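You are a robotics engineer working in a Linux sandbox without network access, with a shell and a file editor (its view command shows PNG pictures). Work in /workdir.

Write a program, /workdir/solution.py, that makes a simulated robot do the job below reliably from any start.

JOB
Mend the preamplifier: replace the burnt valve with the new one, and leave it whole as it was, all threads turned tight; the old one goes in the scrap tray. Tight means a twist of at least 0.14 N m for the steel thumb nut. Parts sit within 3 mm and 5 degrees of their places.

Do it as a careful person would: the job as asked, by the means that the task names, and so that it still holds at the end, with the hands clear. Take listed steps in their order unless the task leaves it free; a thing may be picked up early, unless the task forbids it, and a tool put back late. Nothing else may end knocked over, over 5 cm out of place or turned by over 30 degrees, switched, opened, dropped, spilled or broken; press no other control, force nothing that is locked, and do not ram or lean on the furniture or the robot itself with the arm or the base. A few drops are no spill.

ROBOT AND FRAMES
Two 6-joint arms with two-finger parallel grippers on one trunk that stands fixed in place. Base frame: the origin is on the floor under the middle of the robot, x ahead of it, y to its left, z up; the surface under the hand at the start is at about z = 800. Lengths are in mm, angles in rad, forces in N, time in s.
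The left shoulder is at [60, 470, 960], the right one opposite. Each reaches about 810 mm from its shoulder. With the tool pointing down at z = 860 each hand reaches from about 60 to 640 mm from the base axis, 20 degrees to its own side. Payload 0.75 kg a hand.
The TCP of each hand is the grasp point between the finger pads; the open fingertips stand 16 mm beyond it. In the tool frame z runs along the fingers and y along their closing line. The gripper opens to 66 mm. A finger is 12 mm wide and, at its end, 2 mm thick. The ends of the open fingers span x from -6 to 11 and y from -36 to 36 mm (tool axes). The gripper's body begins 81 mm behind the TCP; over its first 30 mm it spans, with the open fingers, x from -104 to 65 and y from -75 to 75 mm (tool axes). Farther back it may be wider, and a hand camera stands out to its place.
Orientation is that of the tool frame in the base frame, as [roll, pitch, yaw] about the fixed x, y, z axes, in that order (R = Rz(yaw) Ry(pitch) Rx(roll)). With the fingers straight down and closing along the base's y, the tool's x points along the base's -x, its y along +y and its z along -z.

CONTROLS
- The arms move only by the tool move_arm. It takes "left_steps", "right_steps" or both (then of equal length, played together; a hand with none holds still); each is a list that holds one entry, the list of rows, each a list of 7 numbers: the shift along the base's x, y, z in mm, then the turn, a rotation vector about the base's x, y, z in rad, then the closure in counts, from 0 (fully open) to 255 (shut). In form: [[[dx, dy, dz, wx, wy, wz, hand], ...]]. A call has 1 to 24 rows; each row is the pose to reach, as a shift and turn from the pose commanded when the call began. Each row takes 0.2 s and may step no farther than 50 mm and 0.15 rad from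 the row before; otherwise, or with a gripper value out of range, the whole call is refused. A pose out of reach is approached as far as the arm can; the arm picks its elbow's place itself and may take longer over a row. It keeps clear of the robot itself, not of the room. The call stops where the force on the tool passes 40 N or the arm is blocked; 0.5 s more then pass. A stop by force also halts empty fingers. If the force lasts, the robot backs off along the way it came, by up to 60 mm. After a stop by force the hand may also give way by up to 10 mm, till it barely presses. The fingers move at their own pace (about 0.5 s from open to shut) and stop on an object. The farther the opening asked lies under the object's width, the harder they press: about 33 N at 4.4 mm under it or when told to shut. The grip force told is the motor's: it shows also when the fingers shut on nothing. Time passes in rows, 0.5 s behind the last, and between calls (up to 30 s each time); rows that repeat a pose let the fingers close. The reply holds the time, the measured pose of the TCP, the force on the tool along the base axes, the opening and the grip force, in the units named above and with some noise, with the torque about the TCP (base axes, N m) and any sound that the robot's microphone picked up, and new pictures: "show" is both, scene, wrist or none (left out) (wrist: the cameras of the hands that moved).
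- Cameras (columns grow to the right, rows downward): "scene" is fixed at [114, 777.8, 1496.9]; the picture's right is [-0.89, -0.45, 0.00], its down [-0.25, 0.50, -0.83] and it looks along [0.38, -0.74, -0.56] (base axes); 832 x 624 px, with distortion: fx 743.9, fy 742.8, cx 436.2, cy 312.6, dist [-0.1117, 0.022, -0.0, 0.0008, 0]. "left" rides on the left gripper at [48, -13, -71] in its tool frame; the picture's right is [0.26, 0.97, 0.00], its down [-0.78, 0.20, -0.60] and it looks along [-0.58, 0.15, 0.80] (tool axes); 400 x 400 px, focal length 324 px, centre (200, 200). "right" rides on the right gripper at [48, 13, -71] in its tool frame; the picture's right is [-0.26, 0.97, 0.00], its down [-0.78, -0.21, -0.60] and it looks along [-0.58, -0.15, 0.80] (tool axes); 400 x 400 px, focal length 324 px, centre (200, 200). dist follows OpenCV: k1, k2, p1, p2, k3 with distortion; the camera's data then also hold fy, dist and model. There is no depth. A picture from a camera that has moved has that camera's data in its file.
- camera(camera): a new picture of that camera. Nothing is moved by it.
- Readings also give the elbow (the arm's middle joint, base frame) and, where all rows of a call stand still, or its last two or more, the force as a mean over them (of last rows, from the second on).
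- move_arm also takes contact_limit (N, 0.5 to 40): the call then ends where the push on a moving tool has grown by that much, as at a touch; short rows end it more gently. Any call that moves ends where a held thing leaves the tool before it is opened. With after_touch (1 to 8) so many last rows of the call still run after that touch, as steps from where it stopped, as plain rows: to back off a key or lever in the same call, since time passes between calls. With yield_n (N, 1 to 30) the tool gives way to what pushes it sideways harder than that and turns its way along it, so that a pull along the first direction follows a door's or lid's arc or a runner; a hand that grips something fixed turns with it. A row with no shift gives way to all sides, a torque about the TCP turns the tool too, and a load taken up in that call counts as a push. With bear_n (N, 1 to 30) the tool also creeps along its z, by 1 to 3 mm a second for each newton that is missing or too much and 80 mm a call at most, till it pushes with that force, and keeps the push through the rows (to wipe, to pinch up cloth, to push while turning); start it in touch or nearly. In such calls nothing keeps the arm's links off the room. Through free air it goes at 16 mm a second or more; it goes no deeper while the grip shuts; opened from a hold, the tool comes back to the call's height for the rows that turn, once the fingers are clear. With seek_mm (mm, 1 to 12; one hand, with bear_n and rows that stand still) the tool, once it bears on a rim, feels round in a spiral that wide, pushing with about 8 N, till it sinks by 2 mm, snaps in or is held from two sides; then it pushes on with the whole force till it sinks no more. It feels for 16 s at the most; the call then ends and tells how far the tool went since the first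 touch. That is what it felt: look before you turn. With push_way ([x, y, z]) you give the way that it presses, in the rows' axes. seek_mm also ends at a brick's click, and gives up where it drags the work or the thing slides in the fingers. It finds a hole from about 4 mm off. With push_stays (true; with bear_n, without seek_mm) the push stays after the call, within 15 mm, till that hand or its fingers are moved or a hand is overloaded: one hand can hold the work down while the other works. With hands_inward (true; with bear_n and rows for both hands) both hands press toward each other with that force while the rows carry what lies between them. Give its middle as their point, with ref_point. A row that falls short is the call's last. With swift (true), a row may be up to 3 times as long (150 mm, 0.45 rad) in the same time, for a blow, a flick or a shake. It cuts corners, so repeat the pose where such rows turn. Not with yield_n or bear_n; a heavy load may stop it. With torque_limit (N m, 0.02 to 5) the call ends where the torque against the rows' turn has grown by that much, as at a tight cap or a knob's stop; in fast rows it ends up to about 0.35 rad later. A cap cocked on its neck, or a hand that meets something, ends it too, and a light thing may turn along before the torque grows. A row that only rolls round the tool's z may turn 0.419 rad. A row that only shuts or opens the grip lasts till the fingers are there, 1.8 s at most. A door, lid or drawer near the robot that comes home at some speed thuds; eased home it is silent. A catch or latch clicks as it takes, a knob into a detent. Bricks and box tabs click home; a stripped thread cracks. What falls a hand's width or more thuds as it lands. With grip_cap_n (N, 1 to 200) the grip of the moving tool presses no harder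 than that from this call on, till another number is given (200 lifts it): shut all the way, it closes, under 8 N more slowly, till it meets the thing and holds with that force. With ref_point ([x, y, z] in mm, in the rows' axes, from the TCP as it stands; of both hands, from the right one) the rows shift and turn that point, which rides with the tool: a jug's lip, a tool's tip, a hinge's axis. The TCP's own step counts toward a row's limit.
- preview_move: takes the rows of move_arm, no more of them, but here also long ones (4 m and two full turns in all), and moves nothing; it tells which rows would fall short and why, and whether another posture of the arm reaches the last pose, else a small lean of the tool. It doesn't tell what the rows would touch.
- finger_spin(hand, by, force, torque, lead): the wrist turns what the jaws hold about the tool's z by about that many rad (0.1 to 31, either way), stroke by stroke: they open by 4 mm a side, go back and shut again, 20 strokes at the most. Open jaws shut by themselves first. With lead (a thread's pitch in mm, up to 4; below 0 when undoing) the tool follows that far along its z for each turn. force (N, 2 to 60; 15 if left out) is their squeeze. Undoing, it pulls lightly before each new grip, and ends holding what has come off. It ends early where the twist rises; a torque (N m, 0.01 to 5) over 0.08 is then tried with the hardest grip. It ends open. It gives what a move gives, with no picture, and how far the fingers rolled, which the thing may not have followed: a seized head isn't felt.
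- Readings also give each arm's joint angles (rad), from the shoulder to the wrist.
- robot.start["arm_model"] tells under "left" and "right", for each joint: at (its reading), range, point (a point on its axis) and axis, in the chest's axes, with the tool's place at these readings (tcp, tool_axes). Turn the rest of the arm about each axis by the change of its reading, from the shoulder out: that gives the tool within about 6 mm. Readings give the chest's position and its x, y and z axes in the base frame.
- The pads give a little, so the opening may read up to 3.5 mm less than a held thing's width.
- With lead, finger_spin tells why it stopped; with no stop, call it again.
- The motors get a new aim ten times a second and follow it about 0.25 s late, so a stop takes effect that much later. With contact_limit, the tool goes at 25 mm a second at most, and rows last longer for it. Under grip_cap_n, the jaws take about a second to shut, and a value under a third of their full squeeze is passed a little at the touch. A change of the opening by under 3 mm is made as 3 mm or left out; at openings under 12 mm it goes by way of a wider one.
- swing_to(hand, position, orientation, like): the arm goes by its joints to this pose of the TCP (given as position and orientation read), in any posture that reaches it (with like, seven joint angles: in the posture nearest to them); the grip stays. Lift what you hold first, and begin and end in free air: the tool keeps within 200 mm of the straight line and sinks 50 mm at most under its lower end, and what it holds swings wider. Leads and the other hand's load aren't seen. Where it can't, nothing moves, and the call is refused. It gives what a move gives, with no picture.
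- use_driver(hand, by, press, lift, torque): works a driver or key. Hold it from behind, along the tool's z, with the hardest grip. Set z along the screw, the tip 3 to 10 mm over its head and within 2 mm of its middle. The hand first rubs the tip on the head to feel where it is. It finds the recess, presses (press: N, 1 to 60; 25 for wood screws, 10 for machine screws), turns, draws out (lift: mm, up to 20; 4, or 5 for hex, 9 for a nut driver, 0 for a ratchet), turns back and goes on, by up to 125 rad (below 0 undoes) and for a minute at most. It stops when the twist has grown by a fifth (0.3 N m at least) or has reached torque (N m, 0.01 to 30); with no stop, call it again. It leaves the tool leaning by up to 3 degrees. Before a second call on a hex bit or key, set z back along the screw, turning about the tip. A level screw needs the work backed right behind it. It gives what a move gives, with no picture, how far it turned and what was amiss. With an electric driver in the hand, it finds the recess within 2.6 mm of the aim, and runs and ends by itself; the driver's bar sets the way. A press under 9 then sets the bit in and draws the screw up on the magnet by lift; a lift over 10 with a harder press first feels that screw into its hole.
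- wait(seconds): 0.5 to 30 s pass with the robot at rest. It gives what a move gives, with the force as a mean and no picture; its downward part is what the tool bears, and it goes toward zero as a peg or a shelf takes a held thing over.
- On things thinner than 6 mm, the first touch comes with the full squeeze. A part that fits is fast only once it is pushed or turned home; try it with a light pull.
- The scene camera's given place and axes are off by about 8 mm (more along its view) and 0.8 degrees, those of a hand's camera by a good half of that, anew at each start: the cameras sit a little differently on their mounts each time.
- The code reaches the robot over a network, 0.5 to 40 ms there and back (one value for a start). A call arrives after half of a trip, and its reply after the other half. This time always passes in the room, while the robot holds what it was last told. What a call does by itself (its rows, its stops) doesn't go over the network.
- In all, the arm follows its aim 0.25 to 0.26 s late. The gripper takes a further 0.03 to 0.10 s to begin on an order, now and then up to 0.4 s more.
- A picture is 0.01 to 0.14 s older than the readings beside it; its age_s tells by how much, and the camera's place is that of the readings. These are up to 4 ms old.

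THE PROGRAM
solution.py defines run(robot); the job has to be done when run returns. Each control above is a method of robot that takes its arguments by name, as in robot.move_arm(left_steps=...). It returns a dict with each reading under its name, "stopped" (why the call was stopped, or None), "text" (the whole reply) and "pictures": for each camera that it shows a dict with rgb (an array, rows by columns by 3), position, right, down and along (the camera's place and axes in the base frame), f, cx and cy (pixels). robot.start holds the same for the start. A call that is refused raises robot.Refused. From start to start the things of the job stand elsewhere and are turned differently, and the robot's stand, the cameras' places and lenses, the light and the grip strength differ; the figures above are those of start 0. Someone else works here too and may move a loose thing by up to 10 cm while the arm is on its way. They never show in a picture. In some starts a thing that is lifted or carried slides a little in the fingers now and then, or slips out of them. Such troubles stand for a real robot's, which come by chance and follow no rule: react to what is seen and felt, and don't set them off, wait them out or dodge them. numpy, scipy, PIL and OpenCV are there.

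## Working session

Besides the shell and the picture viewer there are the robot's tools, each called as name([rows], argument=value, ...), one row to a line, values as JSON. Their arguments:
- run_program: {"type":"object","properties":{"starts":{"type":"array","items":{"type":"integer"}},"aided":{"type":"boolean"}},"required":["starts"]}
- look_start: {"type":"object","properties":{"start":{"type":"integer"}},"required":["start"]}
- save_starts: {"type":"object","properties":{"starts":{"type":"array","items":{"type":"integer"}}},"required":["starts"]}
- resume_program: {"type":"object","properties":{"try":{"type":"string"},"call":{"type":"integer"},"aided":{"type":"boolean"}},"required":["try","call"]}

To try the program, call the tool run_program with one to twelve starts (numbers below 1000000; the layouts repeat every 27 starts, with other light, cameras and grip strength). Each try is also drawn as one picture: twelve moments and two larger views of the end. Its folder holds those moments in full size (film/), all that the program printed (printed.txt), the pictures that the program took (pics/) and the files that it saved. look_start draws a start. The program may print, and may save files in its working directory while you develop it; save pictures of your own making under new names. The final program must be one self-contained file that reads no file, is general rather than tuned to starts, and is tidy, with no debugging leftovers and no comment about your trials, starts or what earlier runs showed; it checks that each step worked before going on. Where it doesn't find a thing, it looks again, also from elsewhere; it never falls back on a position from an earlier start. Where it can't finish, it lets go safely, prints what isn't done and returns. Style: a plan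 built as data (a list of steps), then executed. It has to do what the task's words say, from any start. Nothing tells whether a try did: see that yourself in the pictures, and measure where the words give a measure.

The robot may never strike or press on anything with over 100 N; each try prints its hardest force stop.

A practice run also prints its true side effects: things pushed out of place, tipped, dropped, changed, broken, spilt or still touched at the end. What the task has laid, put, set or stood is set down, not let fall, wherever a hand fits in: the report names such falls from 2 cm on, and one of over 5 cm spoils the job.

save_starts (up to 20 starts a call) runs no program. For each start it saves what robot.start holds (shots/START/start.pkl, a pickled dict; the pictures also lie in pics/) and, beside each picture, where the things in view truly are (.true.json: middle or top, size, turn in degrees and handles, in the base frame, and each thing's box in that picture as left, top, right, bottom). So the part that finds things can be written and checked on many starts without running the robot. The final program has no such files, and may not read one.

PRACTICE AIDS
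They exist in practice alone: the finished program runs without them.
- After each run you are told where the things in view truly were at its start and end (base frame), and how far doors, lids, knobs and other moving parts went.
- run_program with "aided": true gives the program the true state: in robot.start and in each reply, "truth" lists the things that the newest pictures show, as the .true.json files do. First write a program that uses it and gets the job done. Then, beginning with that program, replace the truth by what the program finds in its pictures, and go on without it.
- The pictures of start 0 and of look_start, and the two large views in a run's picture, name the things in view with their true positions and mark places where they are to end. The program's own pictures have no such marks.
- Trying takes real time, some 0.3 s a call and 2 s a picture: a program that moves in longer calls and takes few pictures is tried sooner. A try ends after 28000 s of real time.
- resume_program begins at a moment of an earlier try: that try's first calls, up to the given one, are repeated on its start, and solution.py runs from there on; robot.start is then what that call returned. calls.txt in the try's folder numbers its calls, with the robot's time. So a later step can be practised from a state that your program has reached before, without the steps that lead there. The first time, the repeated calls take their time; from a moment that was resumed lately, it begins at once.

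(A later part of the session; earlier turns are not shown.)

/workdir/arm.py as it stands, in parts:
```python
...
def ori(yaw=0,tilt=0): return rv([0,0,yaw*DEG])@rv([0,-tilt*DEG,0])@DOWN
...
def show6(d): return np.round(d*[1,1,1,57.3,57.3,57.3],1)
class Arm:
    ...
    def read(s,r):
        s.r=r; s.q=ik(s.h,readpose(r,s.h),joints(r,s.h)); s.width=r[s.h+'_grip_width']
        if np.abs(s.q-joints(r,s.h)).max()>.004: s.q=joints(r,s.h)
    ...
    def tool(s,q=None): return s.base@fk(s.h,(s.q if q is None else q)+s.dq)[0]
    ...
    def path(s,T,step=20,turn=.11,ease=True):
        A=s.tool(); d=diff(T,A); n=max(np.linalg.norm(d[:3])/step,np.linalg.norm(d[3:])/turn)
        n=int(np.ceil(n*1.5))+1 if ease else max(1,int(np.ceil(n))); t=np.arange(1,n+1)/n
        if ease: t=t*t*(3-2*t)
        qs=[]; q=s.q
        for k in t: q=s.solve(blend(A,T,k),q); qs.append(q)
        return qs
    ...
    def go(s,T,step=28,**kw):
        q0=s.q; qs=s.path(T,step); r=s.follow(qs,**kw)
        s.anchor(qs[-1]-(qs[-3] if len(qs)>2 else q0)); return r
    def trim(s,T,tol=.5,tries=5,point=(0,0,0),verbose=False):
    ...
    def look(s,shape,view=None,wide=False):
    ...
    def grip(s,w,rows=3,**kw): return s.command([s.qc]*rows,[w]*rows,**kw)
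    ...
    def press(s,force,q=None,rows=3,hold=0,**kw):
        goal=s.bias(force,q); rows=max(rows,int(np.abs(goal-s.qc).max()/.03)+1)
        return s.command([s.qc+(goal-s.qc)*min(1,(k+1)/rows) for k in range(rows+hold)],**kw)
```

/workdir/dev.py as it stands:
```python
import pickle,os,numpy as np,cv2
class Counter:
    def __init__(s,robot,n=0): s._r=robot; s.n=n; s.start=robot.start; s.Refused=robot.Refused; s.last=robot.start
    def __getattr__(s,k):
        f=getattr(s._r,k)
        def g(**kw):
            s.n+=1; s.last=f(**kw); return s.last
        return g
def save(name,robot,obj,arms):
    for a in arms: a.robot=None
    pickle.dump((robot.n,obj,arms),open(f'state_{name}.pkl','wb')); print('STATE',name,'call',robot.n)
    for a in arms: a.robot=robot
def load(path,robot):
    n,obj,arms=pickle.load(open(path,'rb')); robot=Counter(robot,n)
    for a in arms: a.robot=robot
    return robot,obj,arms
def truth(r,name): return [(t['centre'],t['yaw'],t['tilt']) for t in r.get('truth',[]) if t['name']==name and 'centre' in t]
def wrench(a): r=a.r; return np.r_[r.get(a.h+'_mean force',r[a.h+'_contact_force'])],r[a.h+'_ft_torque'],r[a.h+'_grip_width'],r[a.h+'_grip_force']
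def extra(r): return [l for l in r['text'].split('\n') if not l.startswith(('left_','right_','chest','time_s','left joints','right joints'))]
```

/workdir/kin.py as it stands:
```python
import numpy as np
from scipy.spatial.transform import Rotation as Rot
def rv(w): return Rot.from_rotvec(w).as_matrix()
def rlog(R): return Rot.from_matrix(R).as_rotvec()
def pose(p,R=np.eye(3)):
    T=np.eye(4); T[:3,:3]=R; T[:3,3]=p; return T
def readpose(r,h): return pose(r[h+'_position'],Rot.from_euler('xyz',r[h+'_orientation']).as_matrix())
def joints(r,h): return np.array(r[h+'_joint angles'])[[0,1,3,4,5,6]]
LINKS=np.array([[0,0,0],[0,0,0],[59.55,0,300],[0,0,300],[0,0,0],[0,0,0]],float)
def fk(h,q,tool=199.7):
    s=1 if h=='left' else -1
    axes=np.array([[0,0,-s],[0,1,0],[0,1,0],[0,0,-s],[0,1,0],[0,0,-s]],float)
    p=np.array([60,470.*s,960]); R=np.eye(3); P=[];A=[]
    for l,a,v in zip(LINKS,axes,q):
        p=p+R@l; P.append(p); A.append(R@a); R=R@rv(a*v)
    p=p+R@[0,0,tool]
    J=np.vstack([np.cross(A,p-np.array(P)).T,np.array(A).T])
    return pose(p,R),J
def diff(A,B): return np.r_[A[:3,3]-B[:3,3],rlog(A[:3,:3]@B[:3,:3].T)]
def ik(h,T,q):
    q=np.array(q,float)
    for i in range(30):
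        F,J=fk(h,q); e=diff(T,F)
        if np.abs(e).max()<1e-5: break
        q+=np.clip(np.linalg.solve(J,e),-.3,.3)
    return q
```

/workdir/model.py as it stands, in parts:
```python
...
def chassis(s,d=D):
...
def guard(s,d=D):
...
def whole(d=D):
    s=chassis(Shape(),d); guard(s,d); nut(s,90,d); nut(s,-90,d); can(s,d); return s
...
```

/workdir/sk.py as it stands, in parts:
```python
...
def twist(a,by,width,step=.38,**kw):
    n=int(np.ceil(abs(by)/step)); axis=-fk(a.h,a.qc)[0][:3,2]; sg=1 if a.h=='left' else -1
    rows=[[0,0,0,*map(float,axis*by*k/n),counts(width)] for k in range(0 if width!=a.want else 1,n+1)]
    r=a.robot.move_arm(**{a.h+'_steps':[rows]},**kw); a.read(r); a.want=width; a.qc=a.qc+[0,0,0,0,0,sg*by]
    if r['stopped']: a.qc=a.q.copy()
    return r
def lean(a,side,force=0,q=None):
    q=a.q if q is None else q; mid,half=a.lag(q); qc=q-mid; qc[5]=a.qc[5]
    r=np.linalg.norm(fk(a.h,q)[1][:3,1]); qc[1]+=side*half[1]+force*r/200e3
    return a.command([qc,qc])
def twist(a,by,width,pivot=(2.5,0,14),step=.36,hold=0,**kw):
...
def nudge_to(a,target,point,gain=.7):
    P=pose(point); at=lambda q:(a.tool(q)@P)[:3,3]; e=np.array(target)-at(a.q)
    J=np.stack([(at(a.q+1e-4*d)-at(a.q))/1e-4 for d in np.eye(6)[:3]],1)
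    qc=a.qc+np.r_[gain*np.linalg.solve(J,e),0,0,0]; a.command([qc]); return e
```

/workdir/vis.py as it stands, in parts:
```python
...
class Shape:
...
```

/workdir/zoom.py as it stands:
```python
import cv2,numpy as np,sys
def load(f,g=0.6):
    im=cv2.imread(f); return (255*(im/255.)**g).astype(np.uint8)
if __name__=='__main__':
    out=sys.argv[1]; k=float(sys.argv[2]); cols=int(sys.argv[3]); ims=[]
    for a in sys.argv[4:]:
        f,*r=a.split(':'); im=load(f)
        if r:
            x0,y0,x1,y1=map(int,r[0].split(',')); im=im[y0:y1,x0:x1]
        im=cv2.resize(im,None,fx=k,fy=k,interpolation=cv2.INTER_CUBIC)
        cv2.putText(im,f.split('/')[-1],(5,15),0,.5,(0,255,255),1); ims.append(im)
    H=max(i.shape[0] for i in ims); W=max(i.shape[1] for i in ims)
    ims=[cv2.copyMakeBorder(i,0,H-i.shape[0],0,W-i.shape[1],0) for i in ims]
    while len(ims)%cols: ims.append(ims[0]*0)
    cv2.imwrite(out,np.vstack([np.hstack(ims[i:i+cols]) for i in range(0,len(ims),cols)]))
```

```bash
cd /workdir; cat > solution.py <<'EOF'
import sys; sys.path.insert(0,'/workdir')
from sk import *
def run(robot):
    robot,G,(L,R)=dev.load('/workdir/runs/013_start19/state_seated.pkl',robot); S=whole()
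    T=pose([0,90,961],ori(0)); PV=pose([2.5,0,0])
    def st(tag,pic=False):
        print(tag,round(L.r['time_s']),show6(diff(L.tool()@PV,T)),L.r['left_ft_torque'][2],round(1e3*(L.qc[5]-L.q[5])),L.width,L.r['left_grip_force'],dev.extra(L.r),dev.truth(robot.camera(camera='left'),'steel thumb nut')[:1] if pic else '')
    L.grip(32,1); L.qc=L.q.copy(); L.read(robot.wait(seconds=.5)); st('open'); print(L.r['text'])
    for cap in (8,14,20,200):
        L.go(pose([0,90,962],ori(60))@inv(PV)); L.trim(pose([0,90,962],ori(60))@inv(PV),tol=.6); lean(L,0)
        twist(L,-.5,0,grip_cap_n=cap); st(f'cap {cap}',1)
        twist(L,-.5,0); st('again',1)
        twist(L,-1.,0); st('again',1)
        L.grip(32,1)
    L.go(pose([0,90,962],ori(-60))@inv(PV)); L.trim(pose([0,90,962],ori(-60))@inv(PV),tol=.6); lean(L,0); L.grip(0,1)
    for k in range(8): twist(L,.03,0,hold=1); st('undo',k%2)
EOF
```

```text
(no output)
```

resume_program(try="runs/013_start19", call=177, aided=true)

```text
start 19: the program crashed; ended at 326 s after 68 calls; force stops 0; side effects: guard nut is still touched; picture: runs/014_start19/film.png
truly, at the start (base frame, mm): valve guard middle [390.0, 165.0, 933.0], turned -90.0 degrees; tall valve middle [390.0, 215.0, 898.0], turned -90.0 degrees; tall valve middle [390.0, 115.0, 898.0], turned -90.0 degrees; new valve middle [310.0, -45.0, 846.0], turned 90.0 degrees; screening can middle [390.0, 165.0, 891.0], turned -90.0 degrees; steel thumb nut middle [390.0, 255.0, 949.0], turned -90.0 degrees; steel thumb nut middle [390.0, 75.0, 949.0], turned -90.0 degrees; burnt valve middle [390.0, 165.0, 889.0], turned -90.0 degrees; scrap tray top [440.0, -55.0, 819.0], turned 90.0 degrees; preamplifier chassis middle [414.0, 165.0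, 884.0], turned -90.0 degrees; repair board middle [380.0, 195.0, 813.0], turned -90.0 degrees; scrap tray middle [440.0, -55.0, 828.0], turned 90.0 degrees; preamplifier leaflet middle [630.0, 330.0, 933.0], turned -90.0 degrees
truly, at the end (base frame, mm): valve guard middle [401.0, 174.0, 933.0], turned -96.0 degrees; tall valve middle [406.0, 223.0, 898.0], turned -96.0 degrees; tall valve middle [395.0, 124.0, 898.0], turned -96.0 degrees; new valve middle [310.0, -45.0, 846.0], turned 90.0 degrees; screening can middle [401.0, 174.0, 891.0], turned -96.0 degrees; steel thumb nut middle [410.0, 263.0, 949.0], turned -112.0 degrees; steel thumb nut middle [391.0, 84.0, 949.0], turned -96.0 degrees; scrap tray top [440.0, -55.0, 819.0], turned 90.0 degrees; preamplifier chassis middle [425.0, 171.0, 884.0], turned -96.0 degrees; repair board middle [380.0, 195.0, 813.0], turned -90.0 degrees; preamplifier leaflet middle [630.0, 330.0, 933.0], turned -90.0 degrees; scrap tray middle [440.0, -55.0, 828.0], turned 90.0 degrees; map sheet middle [350.0, -530.0, 800.0], its own corners [[455.0, -381.0, 800.0], [245.0, -381.0, 800.0], [245.0, -678.0, 800.0], [455.0, -678.0, 800.0]], 100% lying open; loan card middle [580.0, 600.0, 801.0], turned -180.0 degrees; booklet middle [600.0, -260.0, 803.0], turned -97.0 degrees; booklet middle [600.0, -260.0, 801.0], turned -86.0 degrees
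 5.7 [] [([394.0, 258.0, 949.0], -107.0, 0)]
again 263 [ -1.7  12.3   2.2  -1.2   1.2 -52.3] 0.01 0 16.8 6.6 ['stopped in row 3 (left hand): the held thing left the tool; the commanded pose is now the measured one'] [([395.0, 258.0, 949.0], -107.0, 0)]
cap 14 279 [ 1.5 -4.1 11.2  0.3 -0.9 39.8] 0.0 0 0.0 23.4 ['stopped in row 3 (left hand): the held thing left the tool; the commanded pose is now the measured one'] [([395.0, 258.0, 949.0], -107.0, 0)]
again 280 [ 0.5 -4.9 11.2 -0.  -0.6 11.4] -0.02 -4 0.0 23.6 [] [([395.0, 258.0, 949.0], -107.0, 0)]
again 281 [  0.2  -4.2  11.6  -1.    0.4 -45.5] 0.0 4 0.0 23.3 [] [([395.0, 258.0, 949.0], -107.0, 0)]
cap 20 297 [-2.1 -1.3  4.  -0.2  0.2 31.1] 0.03 0 18.2 17.7 [] [([395.0, 258.0, 949.0], -107.0, 0)]
again 299 [-0.4  5.1  4.8 -0.5  0.4  3. ] 0.0 10 11.6 18.9 [] [([403.0, 261.0, 949.0], -110.0, 0)]
again 300 [  4.5  16.7   5.7  -0.8   0.7 -47.5] 0.04 0 0.0 25.6 ['stopped in row 3 (left hand): the held thing left the tool; the commanded pose is now the measured one'] [([407.0, 261.0, 949.0], -111.0, 0)]
cap 200 316 [ 2.7 -3.6  9.   0.2 -1.1 30.3] 0.01 -6 0.0 25.6 [] [([407.0, 262.0, 949.0], -111.0, 0)]
again 316 [ 3.9 -3.6  8.   0.1 -1.6  1.8] -0.05 -8 0.0 25.9 [] [([407.0, 262.0, 949.0], -111.0, 0)]
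again 318 [  3.   -4.3   5.1  -1.4  -1.4 -55.6] -0.01 15 0.0 26.4 [] [([407.0, 262.0, 949.0], -111.0, 0)]
Traceback (most recent call last):
  File "solution.py", line 15, in run
    L.go(pose([0,90,962],ori(-60))@inv(PV)); L.trim(pose([0,90,962],ori(-60))@inv(PV),tol=.6); lean(L,0); L.grip(0,1)
                                                                                               ~~~~^^^^^
  File "/workdir/sk.py", line 20, in lean
    return a.command([qc,qc])
           ~~~~~~~~~^^^^^^^^^
  File "/workdir/arm.py", line 25, in command
    r=s.robot.move_arm(**{s.h+'_steps':[rows]},**kw); s.want=widths[-1]; s.qc=qcs[-1]; s.read(r); return r
  File "/workdir/dev.py", line 7, in g
    s.n+=1; s.last=f(**kw); return s.last
                   ~^^^^^^
Refused: row 1 steps farther than a row can; nothing moved
```

```bash
cd /workdir; head -n 16 runs/014_start19/printed.txt
```

```text
open 249 [-1.  -0.3 -0.6 -0.2  0.1 56.2] -0.04 0 32.3 0.1 [] 
time_s: 249.0
left_position: [387.8, 254.3, 961.3]
left_orientation: [-3.121, -0.07, -2.096]
left_contact_force: [0.6, -0.5, -0.3]
left_mean force: [0.31, -0.21, -0.26]
left_ft_torque: [0.01, -0.07, -0.04]
left_grip_width: 32.3
left_grip_force: 0.1
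left_joint angles: [0.546, 0.14, 0.0, 1.728, 0.073, 1.251, 1.569]
left_elbow: [146.1, 417.9, 1249.0]
right_position: [257.7, -300.3, 1078.0]
right_orientation: [3.141, 0.005, -2.618]
right_contact_force: [-0.5, -0.6, 0.9]
right_mean force: [0.21, -0.19, -0.07]
right_ft_torque: [0.01, 0.01, 0.02]
```

```bash
cd /workdir; cat t2.py; cat t8.py; python3 -c "
import pickle
d=pickle.load(open('id.pkl','rb')); print(type(d),len(d)); print(d[0] if isinstance(d,list) else d.keys())" | cut -c1-900; head -c 900 runs/013_start19/calls.txt; echo; tail -n 3 runs/013_start19/calls.txt | cut -c1-400
```

```text
from kin import *
import pickle
np.set_printoptions(precision=1,suppress=True,linewidth=200)
log=pickle.load(open('runs/004_start19/log.pkl','rb'))
E=np.array([diff(readpose(l['r'],l['h']),fk(l['h'],joints(l['r'],l['h']))[0])*[1,1,1,1e3,1e3,1e3] for l in log])
print(E.mean(0),E.std(0))
out=[]
for l in log:
    h=l['h']; r=l['r']; q=ik(h,readpose(r,h),joints(r,h)); qc=ik(h,pose(*l['cmd']),q)
    J=fk(h,q)[1]; tau=J.T@np.r_[np.array(r.get(h+'_mean force',r[h+'_contact_force']))/1000,r[h+'_ft_torque']]
    out.append((q,qc,tau,l['tag'],h))
pickle.dump(out,open('id.pkl','wb'))
for i,(q,qc,tau,tag,h) in enumerate(out[:70]):
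    if i<28 or i>44: print(i,tag,(qc-out[0][1])*1e3,(q-qc)*1e3,np.round(tau*10,1))
from kin import *
import pickle
np.set_printoptions(precision=2,suppress=True,linewidth=200)
log=pickle.load(open('runs/004_start19/log.pkl','rb')); out=pickle.load(open('id.pkl','rb'))
idx=[i for i,o in enumerate(out) if o[3]=='far']
for a in idx[:4]:
    U=[];W=[]
    for l,o in zip(log[a+4:a+88],out[a+4:a+88]):
        h=l['h']; r=l['r']; U.append(np.r_[(o[1]-o[0]),1]); W.append(np.r_[r[h+'_contact_force'],r[h+'_ft_torque']])
    U=np.array(U);W=np.array(W); J=fk(h,out[a][0])[1]; Jw=fk(h,out[a][0],0)[1]
    for nm,tau in (('wrist',np.c_[W[:,:3]@Jw[:3,:3]/1000,W[:,3:]@J[3:,3:]]),('tcp',np.c_[W[:,:3]@J[:3,:3]/1000,W[:,3:]@J[3:,3:]])):
        K=np.linalg.lstsq(U,tau,rcond=None)[0]; print(nm,'resid',(tau-U@K).std(0),'range',np.percentile(tau,5,0),np.percentile(tau,95,0)); print(K[:6].T.round(0)[:3,:3].tolist(),np.diag(K[:6])[3:])
<class 'list'> 448
(array([6.42921924e-01, 1.42362012e-01, 1.46353235e+00, 9.57835781e-04,
       1.54625103e+00, 6.46460850e-01]), array([ 6.43501109e-01,  1.37624206e-01,  1.46415622e+00, -1.70182362e-11,
        1.53981223e+00,  6.43501109e-01]), array([ 0.21766   , -1.26242968, -1.31930958,  0.07632077, -0.07279475,
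       -0.00946692]), 'swing', 'left')
1 3.8 s move_arm
2 7.1 s move_arm
3 9.4 s move_arm
4 10.5 s move_arm
5 10.5 s camera
6 11.8 s move_arm
7 11.8 s camera
8 13.2 s move_arm
9 15.6 s move_arm
10 19.1 s move_arm
11 19.1 s camera
12 24.8 s move_arm
13 24.8 s camera
14 29.7 s move_arm
15 29.7 s camera
16 31.6 s move_arm
17 31.6 s camera
18 33.2 s move_arm
19 33.2 s camera
20 34.4 s move_arm
21 35.5 s move_arm
22 36.6 s move_arm
23 37.7 s move_arm
24 38.8 s move_arm
25 40.5 s move_arm
26 40.5 s camera
27 41.7 s move_arm
28 42.8 s move_arm
29 43.9 s move_arm
30 45.0 s move_arm
31 45.9 s move_arm
32 47.4 s move_arm
33 48.4 s move_arm
34 50.7 s move_arm
35 51.4 s move_arm
36 52.3 s move_arm
37 54.6 s move_arm
38 55.5 s move_arm
39 56.2 s move_arm
40 58.5 s move_arm
41 58.5 s camera
42 59.3 s move_arm
43 60.2 s move_arm
44 62.5 s move_arm
45 63.4 s move_arm
46 64.1 s move_arm
47 66.4 s move_arm
48 67.2 s move_arm
49 68.1 s move_arm
193 261.6 s camera
194 262.7 s move_arm
195 263.9 s move_arm
```

```bash
cd /workdir; cat > t9.py <<'EOF'
from kin import *
import pickle
np.set_printoptions(precision=2,suppress=True,linewidth=200)
log=pickle.load(open('runs/004_start19/log.pkl','rb')); out=pickle.load(open('id.pkl','rb'))
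from collections import Counter
print(Counter((o[3],o[4]) for o in out))
for key in ('_contact_force',):
  for nm in ('wrist','tcp'):
    L=[];T=[];R=[]
    for l,o in zip(log,out):
        h=l['h']; r=l['r']; q,qc=o[:2]
        F=np.array(r[h+key])/1000; M=np.array(r[h+'_ft_torque']); J=fk(h,q)[1]; Jw=fk(h,q,0)[1]
        tau=np.r_[F@Jw[:3,:3],M@J[3:,3:]] if nm=='wrist' else J.T@np.r_[F,M]
        L.append((q-qc)*1e3);T.append(tau);R.append([59.55*np.cos(q[1])+300*np.sin(q[1])+300*np.sin(q[1]+q[2]),300*np.sin(q[1]+q[2])])
    L,T,R=map(np.array,(L,T,R))
    for j in range(6):
        A=np.c_[T[:,j],np.ones(len(T)),R/1000]; c=np.linalg.lstsq(A,L[:,j],rcond=None)[0]
        print(nm,j+1,'coef',c,'lag std',L[:,j].std().round(1),'resid',(L[:,j]-A@c).std().round(1),'tau std',T[:,j].std().round(2))
EOF
python3 t9.py
```

```text
Counter({('rand', 'left'): 75, ('ax0', 'left'): 60, ('ax1', 'left'): 60, ('ax2', 'left'): 60, ('rand', 'right'): 50, ('ax0', 'right'): 40, ('ax1', 'right'): 40, ('ax2', 'right'): 40, ('wait', 'left'): 9, ('wait', 'right'): 6, ('far', 'left'): 3, ('far', 'right'): 2, ('swing', 'left'): 1, ('via', 'left'): 1, ('swing', 'right'): 1})
wrist 1 coef [   3.25   19.46   46.62 -133.47] lag std 5.1 resid 4.1 tau std 0.25
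wrist 2 coef [   2.43 -488.18 -915.22 3024.04] lag std 111.3 resid 96.6 tau std 1.86
wrist 3 coef [    9.11   733.15  1543.18 -4675.92] lag std 160.6 resid 129.2 tau std 1.18
wrist 4 coef [ 10.66 -14.97 -41.3  110.9 ] lag std 17.6 resid 17.4 tau std 0.07
wrist 5 coef [    2.6   -505.44 -1033.2   3200.82] lag std 118.5 resid 100.3 tau std 0.24
wrist 6 coef [ -17.18   39.98   83.34 -255.24] lag std 17.4 resid 16.7 tau std 0.03
tcp 1 coef [   3.63   19.2    46.51 -132.39] lag std 5.1 resid 4.1 tau std 0.25
tcp 2 coef [  -2.85 -499.86 -917.63 3077.08] lag std 111.3 resid 96.6 tau std 1.2
tcp 3 coef [   -1.38   743.24  1541.38 -4707.43] lag std 160.6 resid 129.6 tau std 3.3
tcp 4 coef [  5.11 -16.66 -42.48 118.33] lag std 17.6 resid 17.4 tau std 0.12
tcp 5 coef [    1.39  -508.99 -1028.68  3209.27] lag std 118.5 resid 100.2 tau std 2.52
tcp 6 coef [ -17.18   39.98   83.34 -255.24] lag std 17.4 resid 16.7 tau std 0.03
```

```bash
cd /workdir; sed -i 's/    L,T,R=map(np.array,(L,T,R))/    L,T,R=map(np.array,(L,T,R)); hs=np.array([o[4] for o in out]); ok=(np.abs(L)<45).all(1)\&(hs==H); L,T,R=L[ok],T[ok],R[ok]; print(H,ok.sum(),np.unique(np.round(R[:,0],-2),return_counts=True))/; s/for key in .*/key="_contact_force"\nfor H in ("left","right"):/; s/for nm in (.wrist.,.tcp.)/for nm in ("wrist",)/; s/A=np.c_\[T\[:,j\],np.ones(len(T)),R\/1000\]/A=np.c_[T[:,j],np.ones(len(T)),R[:,:1]\/1000]/' t9.py; python3 t9.py
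```

```text
Counter({('rand', 'left'): 75, ('ax0', 'left'): 60, ('ax1', 'left'): 60, ('ax2', 'left'): 60, ('rand', 'right'): 50, ('ax0', 'right'): 40, ('ax1', 'right'): 40, ('ax2', 'right'): 40, ('wait', 'left'): 9, ('wait', 'right'): 6, ('far', 'left'): 3, ('far', 'right'): 2, ('swing', 'left'): 1, ('via', 'left'): 1, ('swing', 'right'): 1})
left 269 (array([300., 400., 500.]), array([90, 90, 89]))
wrist 1 coef [ 4.73 -1.85  4.61] lag std 2.8 resid 2.5 tau std 0.23
wrist 2 coef [ 6.05 -4.26 36.7 ] lag std 11.4 resid 3.4 tau std 1.62
wrist 3 coef [ 5.57  3.55 12.08] lag std 8.5 resid 4.2 tau std 1.32
wrist 4 coef [23.72  1.41 -2.15] lag std 2.2 resid 1.6 tau std 0.07
wrist 5 coef [12.89  1.65 -6.74] lag std 4.5 resid 3.2 tau std 0.25
wrist 6 coef [25.97  1.16 -2.94] lag std 3.2 resid 3.1 tau std 0.03
right 96 (array([500., 600.]), array([91,  5]))
wrist 1 coef [  0.85 -44.25  93.74] lag std 3.0 resid 2.2 tau std 0.27
wrist 2 coef [  5.64  59.11 -93.36] lag std 11.4 resid 2.7 tau std 1.83
wrist 3 coef [ 4.78  6.39 -4.06] lag std 6.7 resid 3.7 tau std 1.18
wrist 4 coef [  19.82   53.5  -111.74] lag std 4.5 resid 3.3 tau std 0.06
wrist 5 coef [ 11.91  28.55 -57.09] lag std 4.5 resid 3.3 tau std 0.22
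wrist 6 coef [ 44.25 -46.87 101.66] lag std 4.4 resid 3.4 tau std 0.03
```

```bash
cd /workdir; cat >> sk.py <<'EOF'
PV=pose([2.5,0,0])
def unscrew(L,y,S,st):
    L.want=34; L.go(pose([0,y,1000],ori(-90))@inv(PV)); L.look(S); L.go(pose([0,y,975],ori(-90))@inv(PV)); L.look(S)
    T=pose([0,y,961],ori(-90))@inv(PV); L.go(T); L.trim(T); lean(L,0)
    for k in range(20):
        twist(L,np.pi,0)
        if k>=12:
            z=L.tool()[2,3]; q=L.q; L.press([0,0,9],rows=2); st('pull',1)
            if L.tool()[2,3]>z+2.5: break
            L.press([0,0,0],q,rows=2)
        elif k%4==0: st('turn',1)
        twist(L,-np.pi,32); nudge_to(L,[0,y,961.4+.4*k],(2.5,0,0))
    p=L.tool(); L.go(pose([0,0,30])@p); st('off',1)
def setdown(L,x,y,z,yaw,st,width=36,high=1010):
    L.go(pose([*L.tool()[:2,3],high],L.tool()[:3,:3])); L.go(pose([x,y,high],ori(yaw))); L.go(pose([x,y,z+12],ori(yaw))); st('over')
    L.go(pose([x,y,z-4],ori(yaw))); st('down'); lean(L,0); L.grip(width,1); L.go(pose([x,y,z+50],ori(yaw))); st('left',1)
EOF
cat > solution.py <<'EOF'
import sys; sys.path.insert(0,'/workdir')
from sk import *
def run(robot):
    robot,G,(L,R)=dev.load('/workdir/runs/009_start19/state_nutup.pkl',robot)
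    name='steel thumb nut'
    def st(tag,pic=False):
        print(tag,round(L.r['time_s']),L.tool()[:3,3],dev.wrench(L)[0],L.r['left_ft_torque'][2],L.width,L.r['left_grip_force'],dev.extra(L.r),dev.truth(robot.camera(camera='left'),name) if pic else '')
    setdown(L,-100,190,815+17.6,0,st)
    L.go(pose([-100,190,1010],ori(0)))
    S=can(nut(guard(chassis(Shape())),-90))
    unscrew(L,-90,S,st)
    setdown(L,-100,250,815+19,0,st)
    L.go(pose([-100,250,1010],ori(0)))
    S=can(guard(chassis(Shape()))); name='valve guard'
    L.want=66; L.go(pose([0,0,1000],ori(90))); L.look(S); L.go(pose([0,0,970],ori(90))); L.look(S)
    dev.save('guard',robot,G,[L,R])
    T=pose([0,0,946],ori(90))@inv(pose([3.4,0,0])); L.go(T); L.trim(T); lean(L,0); L.grip(0,1); st('grip',1)
    L.go(pose([0,0,5])@T); st('lift',1); L.go(pose([0,0,40])@T); st('lift',1)
    setdown(L,20,245,815+21,90,st,66)
    L.go(pose([20,245,1010],ori(90))); S=can(chassis(Shape()))
    for yaw in (90,45,0,-45):
        L.go(pose([0,0,985],ori(yaw))); L.look(S)
    dev.save('can',robot,G,[L,R])
EOF
```

```text
(no output)
```

resume_program(try="runs/009_start19", call=120, aided=true)

```text
start 19: the program ran to its end; ended at 321 s after 107 calls; force stops 0; side effects: none; picture: runs/015_start19/film.png
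truly, at the start (base frame, mm): valve guard middle [390.0, 165.0, 933.0], turned -90.0 degrees; tall valve middle [390.0, 215.0, 898.0], turned -90.0 degrees; tall valve middle [390.0, 115.0, 898.0], turned -90.0 degrees; new valve middle [310.0, -45.0, 846.0], turned 90.0 degrees; screening can middle [390.0, 165.0, 891.0], turned -90.0 degrees; steel thumb nut middle [390.0, 255.0, 949.0], turned -90.0 degrees; steel thumb nut middle [390.0, 75.0, 949.0], turned -90.0 degrees; burnt valve middle [390.0, 165.0, 889.0], turned -90.0 degrees; scrap tray top [440.0, -55.0, 819.0], turned 90.0 degrees; preamplifier chassis middle [414.0, 165.0, 884.0], turned -90.0 degrees; repair board middle [380.0, 195.0, 813.0], turned -90.0 degrees; scrap tray middle [440.0, -55.0, 828.0], turned 90.0 degrees; preamplifier leaflet middle [630.0, 330.0, 933.0], turned -90.0 degrees
truly, at the end (base frame, mm): valve guard middle [411.0, 407.0, 823.0], turned -91.0 degrees; tall valve middle [390.0, 215.0, 898.0], turned -90.0 degrees; tall valve middle [390.0, 115.0, 898.0], turned -90.0 degrees; new valve middle [310.0, -45.0, 846.0], turned 90.0 degrees; screening can middle [390.0, 165.0, 891.0], turned -90.0 degrees; steel thumb nut middle [293.0, 353.0, 822.0], turned -162.0 degrees; steel thumb nut middle [288.0, 415.0, 822.0], turned -8.0 degrees; burnt valve middle [390.0, 165.0, 889.0], turned -90.0 degrees; scrap tray top [440.0, -55.0, 819.0], turned 90.0 degrees; preamplifier chassis middle [415.0, 165.0, 884.0], turned -90.0 degrees; repair board middle [380.0, 195.0, 813.0], turned -90.0 degrees; scrap tray middle [440.0, -55.0, 828.0], turned 90.0 degrees; preamplifier leaflet middle [630.0, 330.0, 933.0], turned -90.0 degrees; map sheet middle [350.0, -530.0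, 800.0], its own corners [[455.0, -381.0, 800.0], [245.0, -381.0, 800.0], [245.0, -678.0, 800.0], [455.0, -678.0, 800.0]], 100% lying open; booklet middle [600.0, -260.0, 803.0], turned -97.0 degrees; booklet middle [600.0, -260.0, 801.0], turned -86.0 degrees
over 158 [-98.8 189.6 844.4] [ 1.4 -1.4  4.2] -0.05 19.8 32.6 [] 
down 160 [-99.  189.8 832.3] [-3.5  2.1 23.4] -0.12 19.5 32.8 [] 
left 163 [-101.6  190.9  878.2] [ 0.9 -0.5 -7.2] 0.05 36.6 0.1 [] [([293.0, 353.0, 822.0], -162.0, 0), ([390.0, 75.0, 949.0], -90.0, 0)]
 look left 0.75 267 [ 0.7 -0.1  1.7 -0.2 -0.1  0.1] at [   1.   -92.2 1001.1]
 look left 0.73 245 [-0.1 -0.2 -0.  -0.   0.   0. ] at [  0.9 -92.6 973.9]
turn 182 [ -0.1 -88.1 959.8] [ 13.4 -16.    5.5] -0.03 20.8 33.2 [] [([293.0, 353.0, 822.0], -162.0, 0), ([390.0, 75.0, 949.0], 89.0, 0)]
turn 207 [ -0.5 -88.4 964.5] [  8.3 -10.3   9.4] -0.05 20.8 33.2 [] [([293.0, 353.0, 822.0], -162.0, 0), ([390.0, 75.0, 951.0], 87.0, 0)]
turn 232 [ -0.2 -87.7 963.8] [-0.3  1.1  0.3] -0.02 20.8 32.8 [] [([293.0, 353.0, 822.0], -162.0, 0), ([390.0, 75.0, 953.0], 85.0, 0)]
pull 257 [ -0.1 -89.2 968.8] [ 12.9 -13.7   0.7] 0.0 20.5 32.5 [] [([293.0, 353.0, 822.0], -162.0, 0), ([390.0, 74.0, 958.0], 82.0, 1)]
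off 259 [ -1.2 -87.9 995.4] [-10.3  11.6  -5.7] 0.03 20.5 33.0 [] [([293.0, 353.0, 822.0], -162.0, 0), ([389.0, 76.0, 985.0], 82.0, 1)]
over 268 [-101.2  249.7  846. ] [1.2 0.4 5. ] 0.07 20.5 33.0 [] 
down 269 [-99.5 249.1 832. ] [-0.6  0.2 18.2] -0.02 20.5 33.6 [] 
left 272 [-100.9  249.8  881.7] [ 0.6  0.2 -7.9] 0.07 35.6 0.0 [] [([293.0, 353.0, 822.0], -162.0, 0), ([288.0, 415.0, 822.0], -8.0, 0)]
 look left 0.85 380 [-0.5  1.3 -0.8 -0.   0.2  0.2] at [ -0.9   0.6 998.7]
 look left 0.8 380 [ 0.  -0.2  0.3 -0.1 -0.   0.1] at [ -1.3  -0.1 971.1]
STATE guard call 197
grip 291 [  0.4   2.8 946.2] [-0.4  0.1 -0.2] 0.01 51.2 32.6 [] [([391.0, 164.0, 934.0], -91.0, 0)]
lift 292 [  0.5   3.  950.7] [ 3.4 -1.9 -4. ] 0.13 51.2 33.2 [] [([391.0, 164.0, 938.0], -90.0, 0)]
lift 293 [  0.9   3.8 986.3] [ 4.1 -3.4 -5.1] -0.03 51.2 33.2 [] [([391.0, 165.0, 974.0], -91.0, 1)]
over 301 [ 20.  245.2 848.9] [2.  0.1 2.6] -0.02 51.2 33.4 [] 
down 302 [ 21.  245.1 835.2] [ 1.1  1.  16.1] -0.08 51.2 33.2 [] 
left 305 [ 18.1 245.  883. ] [ 0.4  1.  -6.7] 0.06 66.0 0.1 [] [([411.0, 407.0, 823.0], -91.0, 0)]
 look left 0.76 282 [ 0.2 -0.2  0.  -0.  -0.2 -0. ] at [ -0.1   0.6 983.8]
 look left 0.85 290 [-0.1 -0.2 -0.3  0.1 -0.  -0.1] at [  0.  -1. 985.]
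 look left 0.71 291 [ 0.  -0.  -0.3  0.1  0.  -0. ] at [ -0.4  -0.9 985. ]
 look left 0.88 272 [-0.3 -0.2 -0.3  0.   0.1 -0.1] at [ -0.4  -1.  984.7]
STATE can call 227
```

```bash
cd /workdir; head -n 12 runs/015_start19/printed.txt
```

```text
over 158 [-98.8 189.6 844.4] [ 1.4 -1.4  4.2] -0.05 19.8 32.6 [] 
down 160 [-99.  189.8 832.3] [-3.5  2.1 23.4] -0.12 19.5 32.8 [] 
left 163 [-101.6  190.9  878.2] [ 0.9 -0.5 -7.2] 0.05 36.6 0.1 [] [([293.0, 353.0, 822.0], -162.0, 0), ([390.0, 75.0, 949.0], -90.0, 0)]
 look left 0.75 267 [ 0.7 -0.1  1.7 -0.2 -0.1  0.1] at [   1.   -92.2 1001.1]
 look left 0.73 245 [-0.1 -0.2 -0.  -0.   0.   0. ] at [  0.9 -92.6 973.9]
turn 182 [ -0.1 -88.1 959.8] [ 13.4 -16.    5.5] -0.03 20.8 33.2 [] [([293.0, 353.0, 822.0], -162.0, 0), ([390.0, 75.0, 949.0], 89.0, 0)]
turn 207 [ -0.5 -88.4 964.5] [  8.3 -10.3   9.4] -0.05 20.8 33.2 [] [([293.0, 353.0, 822.0], -162.0, 0), ([390.0, 75.0, 951.0], 87.0, 0)]
turn 232 [ -0.2 -87.7 963.8] [-0.3  1.1  0.3] -0.02 20.8 32.8 [] [([293.0, 353.0, 822.0], -162.0, 0), ([390.0, 75.0, 953.0], 85.0, 0)]
pull 257 [ -0.1 -89.2 968.8] [ 12.9 -13.7   0.7] 0.0 20.5 32.5 [] [([293.0, 353.0, 822.0], -162.0, 0), ([390.0, 74.0, 958.0], 82.0, 1)]
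off 259 [ -1.2 -87.9 995.4] [-10.3  11.6  -5.7] 0.03 20.5 33.0 [] [([293.0, 353.0, 822.0], -162.0, 0), ([389.0, 76.0, 985.0], 82.0, 1)]
over 268 [-101.2  249.7  846. ] [1.2 0.4 5. ] 0.07 20.5 33.0 [] 
down 269 [-99.5 249.1 832. ] [-0.6  0.2 18.2] -0.02 20.5 33.6 [] 
```

```bash
cd /workdir/runs/015_start19/pics; python3 /workdir/zoom.py /workdir/v/a.png 1 3 $(ls *left.png | tail -9 | sed -n '1p;3p;5p;6p;8p;9p')
```

```text
(no output)
```

View /workdir/v/a.png

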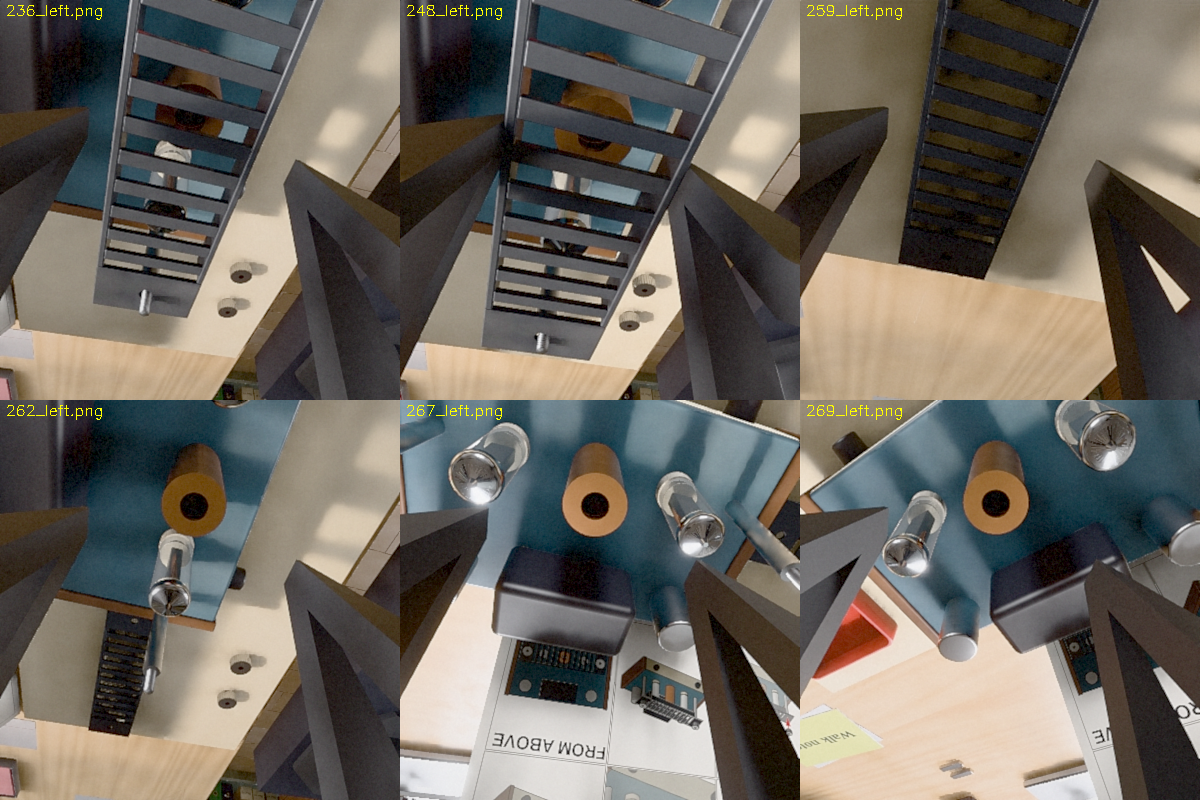

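```bash
cd /workdir; cat > solution.py <<'EOF'
import sys; sys.path.insert(0,'/workdir')
from sk import *
def run(robot):
    robot,G,(L,R)=dev.load('/workdir/runs/015_start19/state_can.pkl',robot)
    name='screening can'
    def st(tag,pic=False):
        tr=''
        if pic: r=robot.camera(camera='left'); tr=dev.truth(r,name)+dev.truth(r,'preamplifier chassis')
        print(tag,round(L.r['time_s']),L.tool()[:3,3],dev.wrench(L)[0],L.width,dev.extra(L.r),tr)
    P=inv(pose([3.4,0,0])); L.want=44
    L.go(pose([0,0,950],ori(90))@P); L.look(can(chassis(Shape())))
    T=pose([0,0,916],ori(90))@P; L.go(T); L.trim(T); lean(L,0); L.grip(0,1); st('grip',1); q=L.q; z=L.tool()[2,3]
    for F in range(4,30,3):
        L.press([0,0,F],q,rows=2); st(f'pull {F}',1)
        if L.tool()[2,3]>z+6 or L.r['stopped']: break
    p=L.tool()[2,3]
    L.go(pose([0,0,p+10],ori(90))@P); st('up',1)
    L.go(pose([0,0,990],ori(90))@P); st('up',1)
    setdown(L,-100,315,815+55,0,st,50,high=1030)
    L.go(pose([-100,315,1030],ori(0))); S=chassis(Shape()); name='burnt valve'
    for yaw in (0,90):
        L.go(pose([0,0,975],ori(yaw))); L.look(S)
    L.go(pose([0,0,945],ori(90))@P); L.look(S)
    dev.save('valve',robot,G,[L,R])
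EOF
```

```text
(no output)
```

resume_program(try="runs/015_start19", call=227, aided=true)

```text
start 19: the program ran to its end; ended at 373 s after 39 calls; force stops 0; side effects: none; picture: runs/016_start19/film.png
truly, at the start (base frame, mm): valve guard middle [390.0, 165.0, 933.0], turned -90.0 degrees; tall valve middle [390.0, 215.0, 898.0], turned -90.0 degrees; tall valve middle [390.0, 115.0, 898.0], turned -90.0 degrees; new valve middle [310.0, -45.0, 846.0], turned 90.0 degrees; screening can middle [390.0, 165.0, 891.0], turned -90.0 degrees; steel thumb nut middle [390.0, 255.0, 949.0], turned -90.0 degrees; steel thumb nut middle [390.0, 75.0, 949.0], turned -90.0 degrees; burnt valve middle [390.0, 165.0, 889.0], turned -90.0 degrees; scrap tray top [440.0, -55.0, 819.0], turned 90.0 degrees; preamplifier chassis middle [414.0, 165.0, 884.0], turned -90.0 degrees; repair board middle [380.0, 195.0, 813.0], turned -90.0 degrees; scrap tray middle [440.0, -55.0, 828.0], turned 90.0 degrees; preamplifier leaflet middle [630.0, 330.0, 933.0], turned -90.0 degrees
truly, at the end (base frame, mm): valve guard middle [412.0, 407.0, 823.0], turned -91.0 degrees; tall valve middle [390.0, 215.0, 898.0], turned -90.0 degrees; tall valve middle [390.0, 115.0, 898.0], turned -90.0 degrees; new valve middle [310.0, -45.0, 846.0], turned 90.0 degrees; screening can middle [289.0, 480.0, 845.0], turned 180.0 degrees; steel thumb nut middle [293.0, 354.0, 822.0], turned -162.0 degrees; steel thumb nut middle [289.0, 415.0, 822.0], turned -6.0 degrees; burnt valve middle [390.0, 165.0, 889.0], turned -90.0 degrees; scrap tray top [440.0, -55.0, 819.0], turned 90.0 degrees; preamplifier chassis middle [415.0, 165.0, 884.0], turned -90.0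 degrees; repair board middle [380.0, 195.0, 813.0], turned -90.0 degrees; scrap tray middle [440.0, -55.0, 828.0], turned 90.0 degrees; preamplifier leaflet middle [630.0, 330.0, 933.0], turned -90.0 degrees; map sheet middle [350.0, -530.0, 800.0], its own corners [[455.0, -381.0, 800.0], [245.0, -381.0, 800.0], [245.0, -678.0, 800.0], [455.0, -678.0, 800.0]], 100% lying open; booklet middle [600.0, -260.0, 803.0], turned -97.0 degrees; booklet middle [600.0, -260.0, 801.0], turned -86.0 degrees
 look left 0.69 237 [ 0.6  0.2  0.3  0.1 -0.1  0.1] at [  1.1   3.7 948.7]
grip 338 [ -0.2   3.2 915.5] [ 9.2 -7.5  1.3] 27.1 [] [([390.0, 165.0, 891.0], -90.0, 0), ([415.0, 165.0, 884.0], -90.0, 0)]
pull 4 339 [ -0.2   3.1 915.6] [ 6.9 -5.7 -4. ] 27.1 [] [([390.0, 165.0, 891.0], -90.0, 0), ([415.0, 165.0, 884.0], -90.0, 0)]
pull 7 340 [ -0.3   3.1 915.5] [  2.6  -0.8 -10.2] 27.1 [] [([390.0, 165.0, 891.0], -90.0, 0), ([415.0, 165.0, 884.0], -90.0, 0)]
pull 10 341 [ -0.2   3.  915.6] [10.3 -9.3 -5.9] 27.1 [] [([390.0, 165.0, 891.0], -90.0, 0), ([415.0, 165.0, 884.0], -90.0, 0)]
pull 13 342 [  0.8   1.3 924.8] [ 3.4 -3.3 -4.6] 27.1 ['heard: pop'] [([391.0, 163.0, 900.0], -90.0, 1), ([415.0, 165.0, 884.0], -90.0, 0)]
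up 343 [ -0.5   3.3 933.7] [-9.7  7.9 -2.4] 27.1 [] [([389.0, 166.0, 909.0], -91.0, 2), ([415.0, 165.0, 884.0], -90.0, 0)]
up 345 [ -0.4   2.5 989.4] [ 0.6 -1.6 -6.4] 27.1 [] [([389.0, 165.0, 965.0], -91.0, 2), ([415.0, 165.0, 884.0], -90.0, 0)]
over 355 [-102.2  313.9  881.7] [0.9 0.2 4.9] 27.1 [] 
down 356 [-98.8 315.  868.4] [-1.7 -1.5 14.4] 27.1 [] 
left 359 [-100.7  315.5  916.5] [ 1.3 -0.2 -7.2] 50.2 [] [([289.0, 480.0, 845.0], 180.0, 0), ([415.0, 165.0, 884.0], -90.0, 0)]
 look left 0.65 130 [-0.3 -0.3 -0.1  0.   0.  -0.1] at [  1.5   0.4 975.2]
 look left 0.73 147 [ 0.5  0.5  0.1  0.  -0.   0.1] at [ -1.9  -1.1 974.8]
 look left 0.69 131 [-0.  -0.  -0.3  0.   0.   0. ] at [ -1.5   2.9 945.3]
STATE valve call 266
```

```bash
cd /workdir/runs/016_start19/pics; python3 /workdir/zoom.py /workdir/v/a.png 1 3 $(ls *left.png | tail -7 | sed -n '1p;3p;4p;5p;6p;7p')
```

```text
(no output)
```

View /workdir/v/a.png

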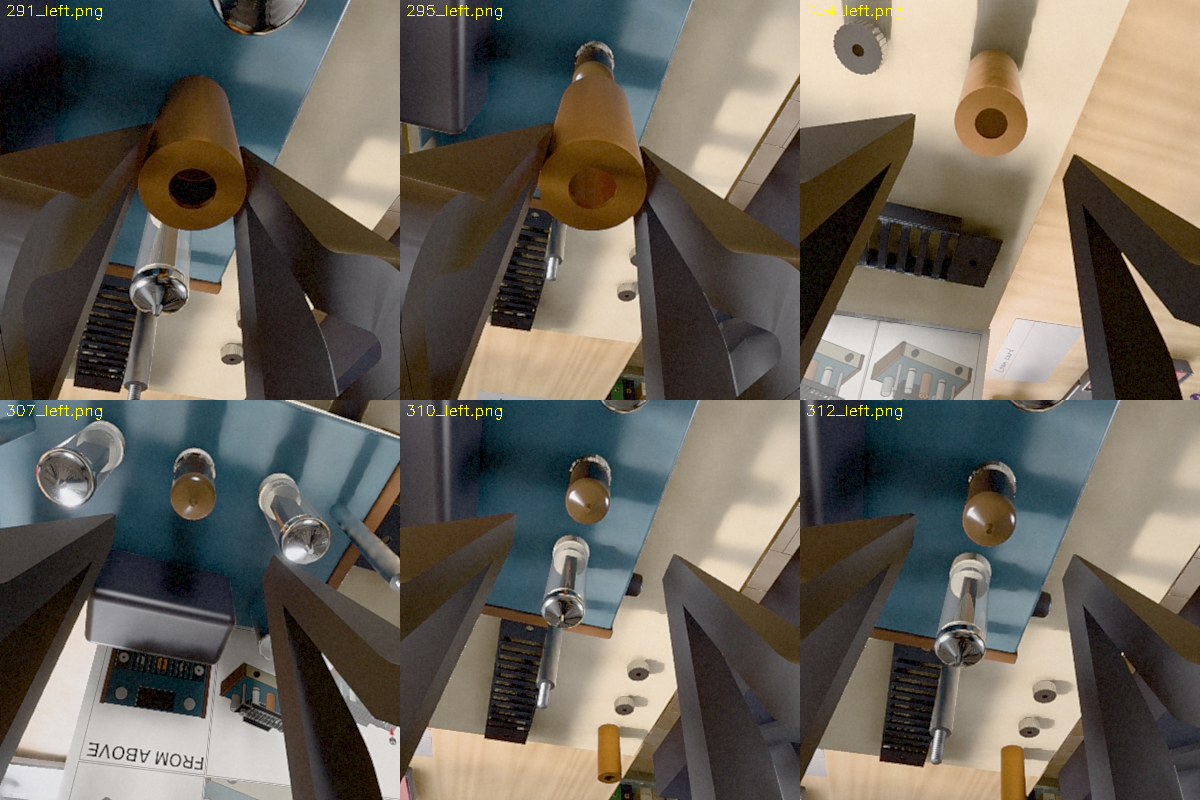

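```bash
cd /workdir; cat > solution.py <<'EOF'
import sys; sys.path.insert(0,'/workdir')
from sk import *
def run(robot):
    robot,G,(L,R)=dev.load('/workdir/runs/016_start19/state_valve.pkl',robot)
    name='burnt valve'
    def st(tag,pic=False):
        tr=''
        if pic: r=robot.camera(camera='left'); tr=dev.truth(r,name)+dev.truth(r,'preamplifier chassis')
        print(tag,round(L.r['time_s']),L.tool()[:3,3],dev.wrench(L)[0],L.width,dev.extra(L.r),tr)
    P=inv(pose([3.4,0,0])); L.want=36; S=chassis(Shape())
    T=pose([0,0,905],ori(90))@P; L.go(T); L.trim(T); lean(L,0); L.grip(0,1); st('grip',1); q=L.q; z=L.tool()[2,3]
    for F in range(7,40,3):
        L.press([0,0,F],q,rows=2); st(f'pull {F}',1)
        if L.tool()[2,3]>z+6 or L.r['stopped']: break
    p=L.tool()[2,3]
    L.go(pose([0,0,max(p+5,935)],ori(90))@P); st('up',1)
    L.go(pose([0,0,1010],ori(90))@P); st('up',1)
    setdown(L,-100,-110,815+43,0,st,40,high=1010)
    L.go(pose([-100,-110,1010],ori(0)))
    for yaw,z in ((0,940),(90,910),(-90,910)):
        L.go(pose([0,0,990],ori(yaw)));L.go(pose([0,0,z],ori(yaw))); L.look(S); L.go(pose([0,0,990],ori(yaw)))
    name='new valve'
    for yaw in (-90,0):
        L.go(pose([-80,-210,960],ori(yaw))); L.go(pose([-80,-210,905],ori(yaw))); st('new',1);  L.go(pose([-80,-210,960],ori(yaw)))
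    dev.save('new',robot,G,[L,R])
EOF
```

```text
(no output)
```

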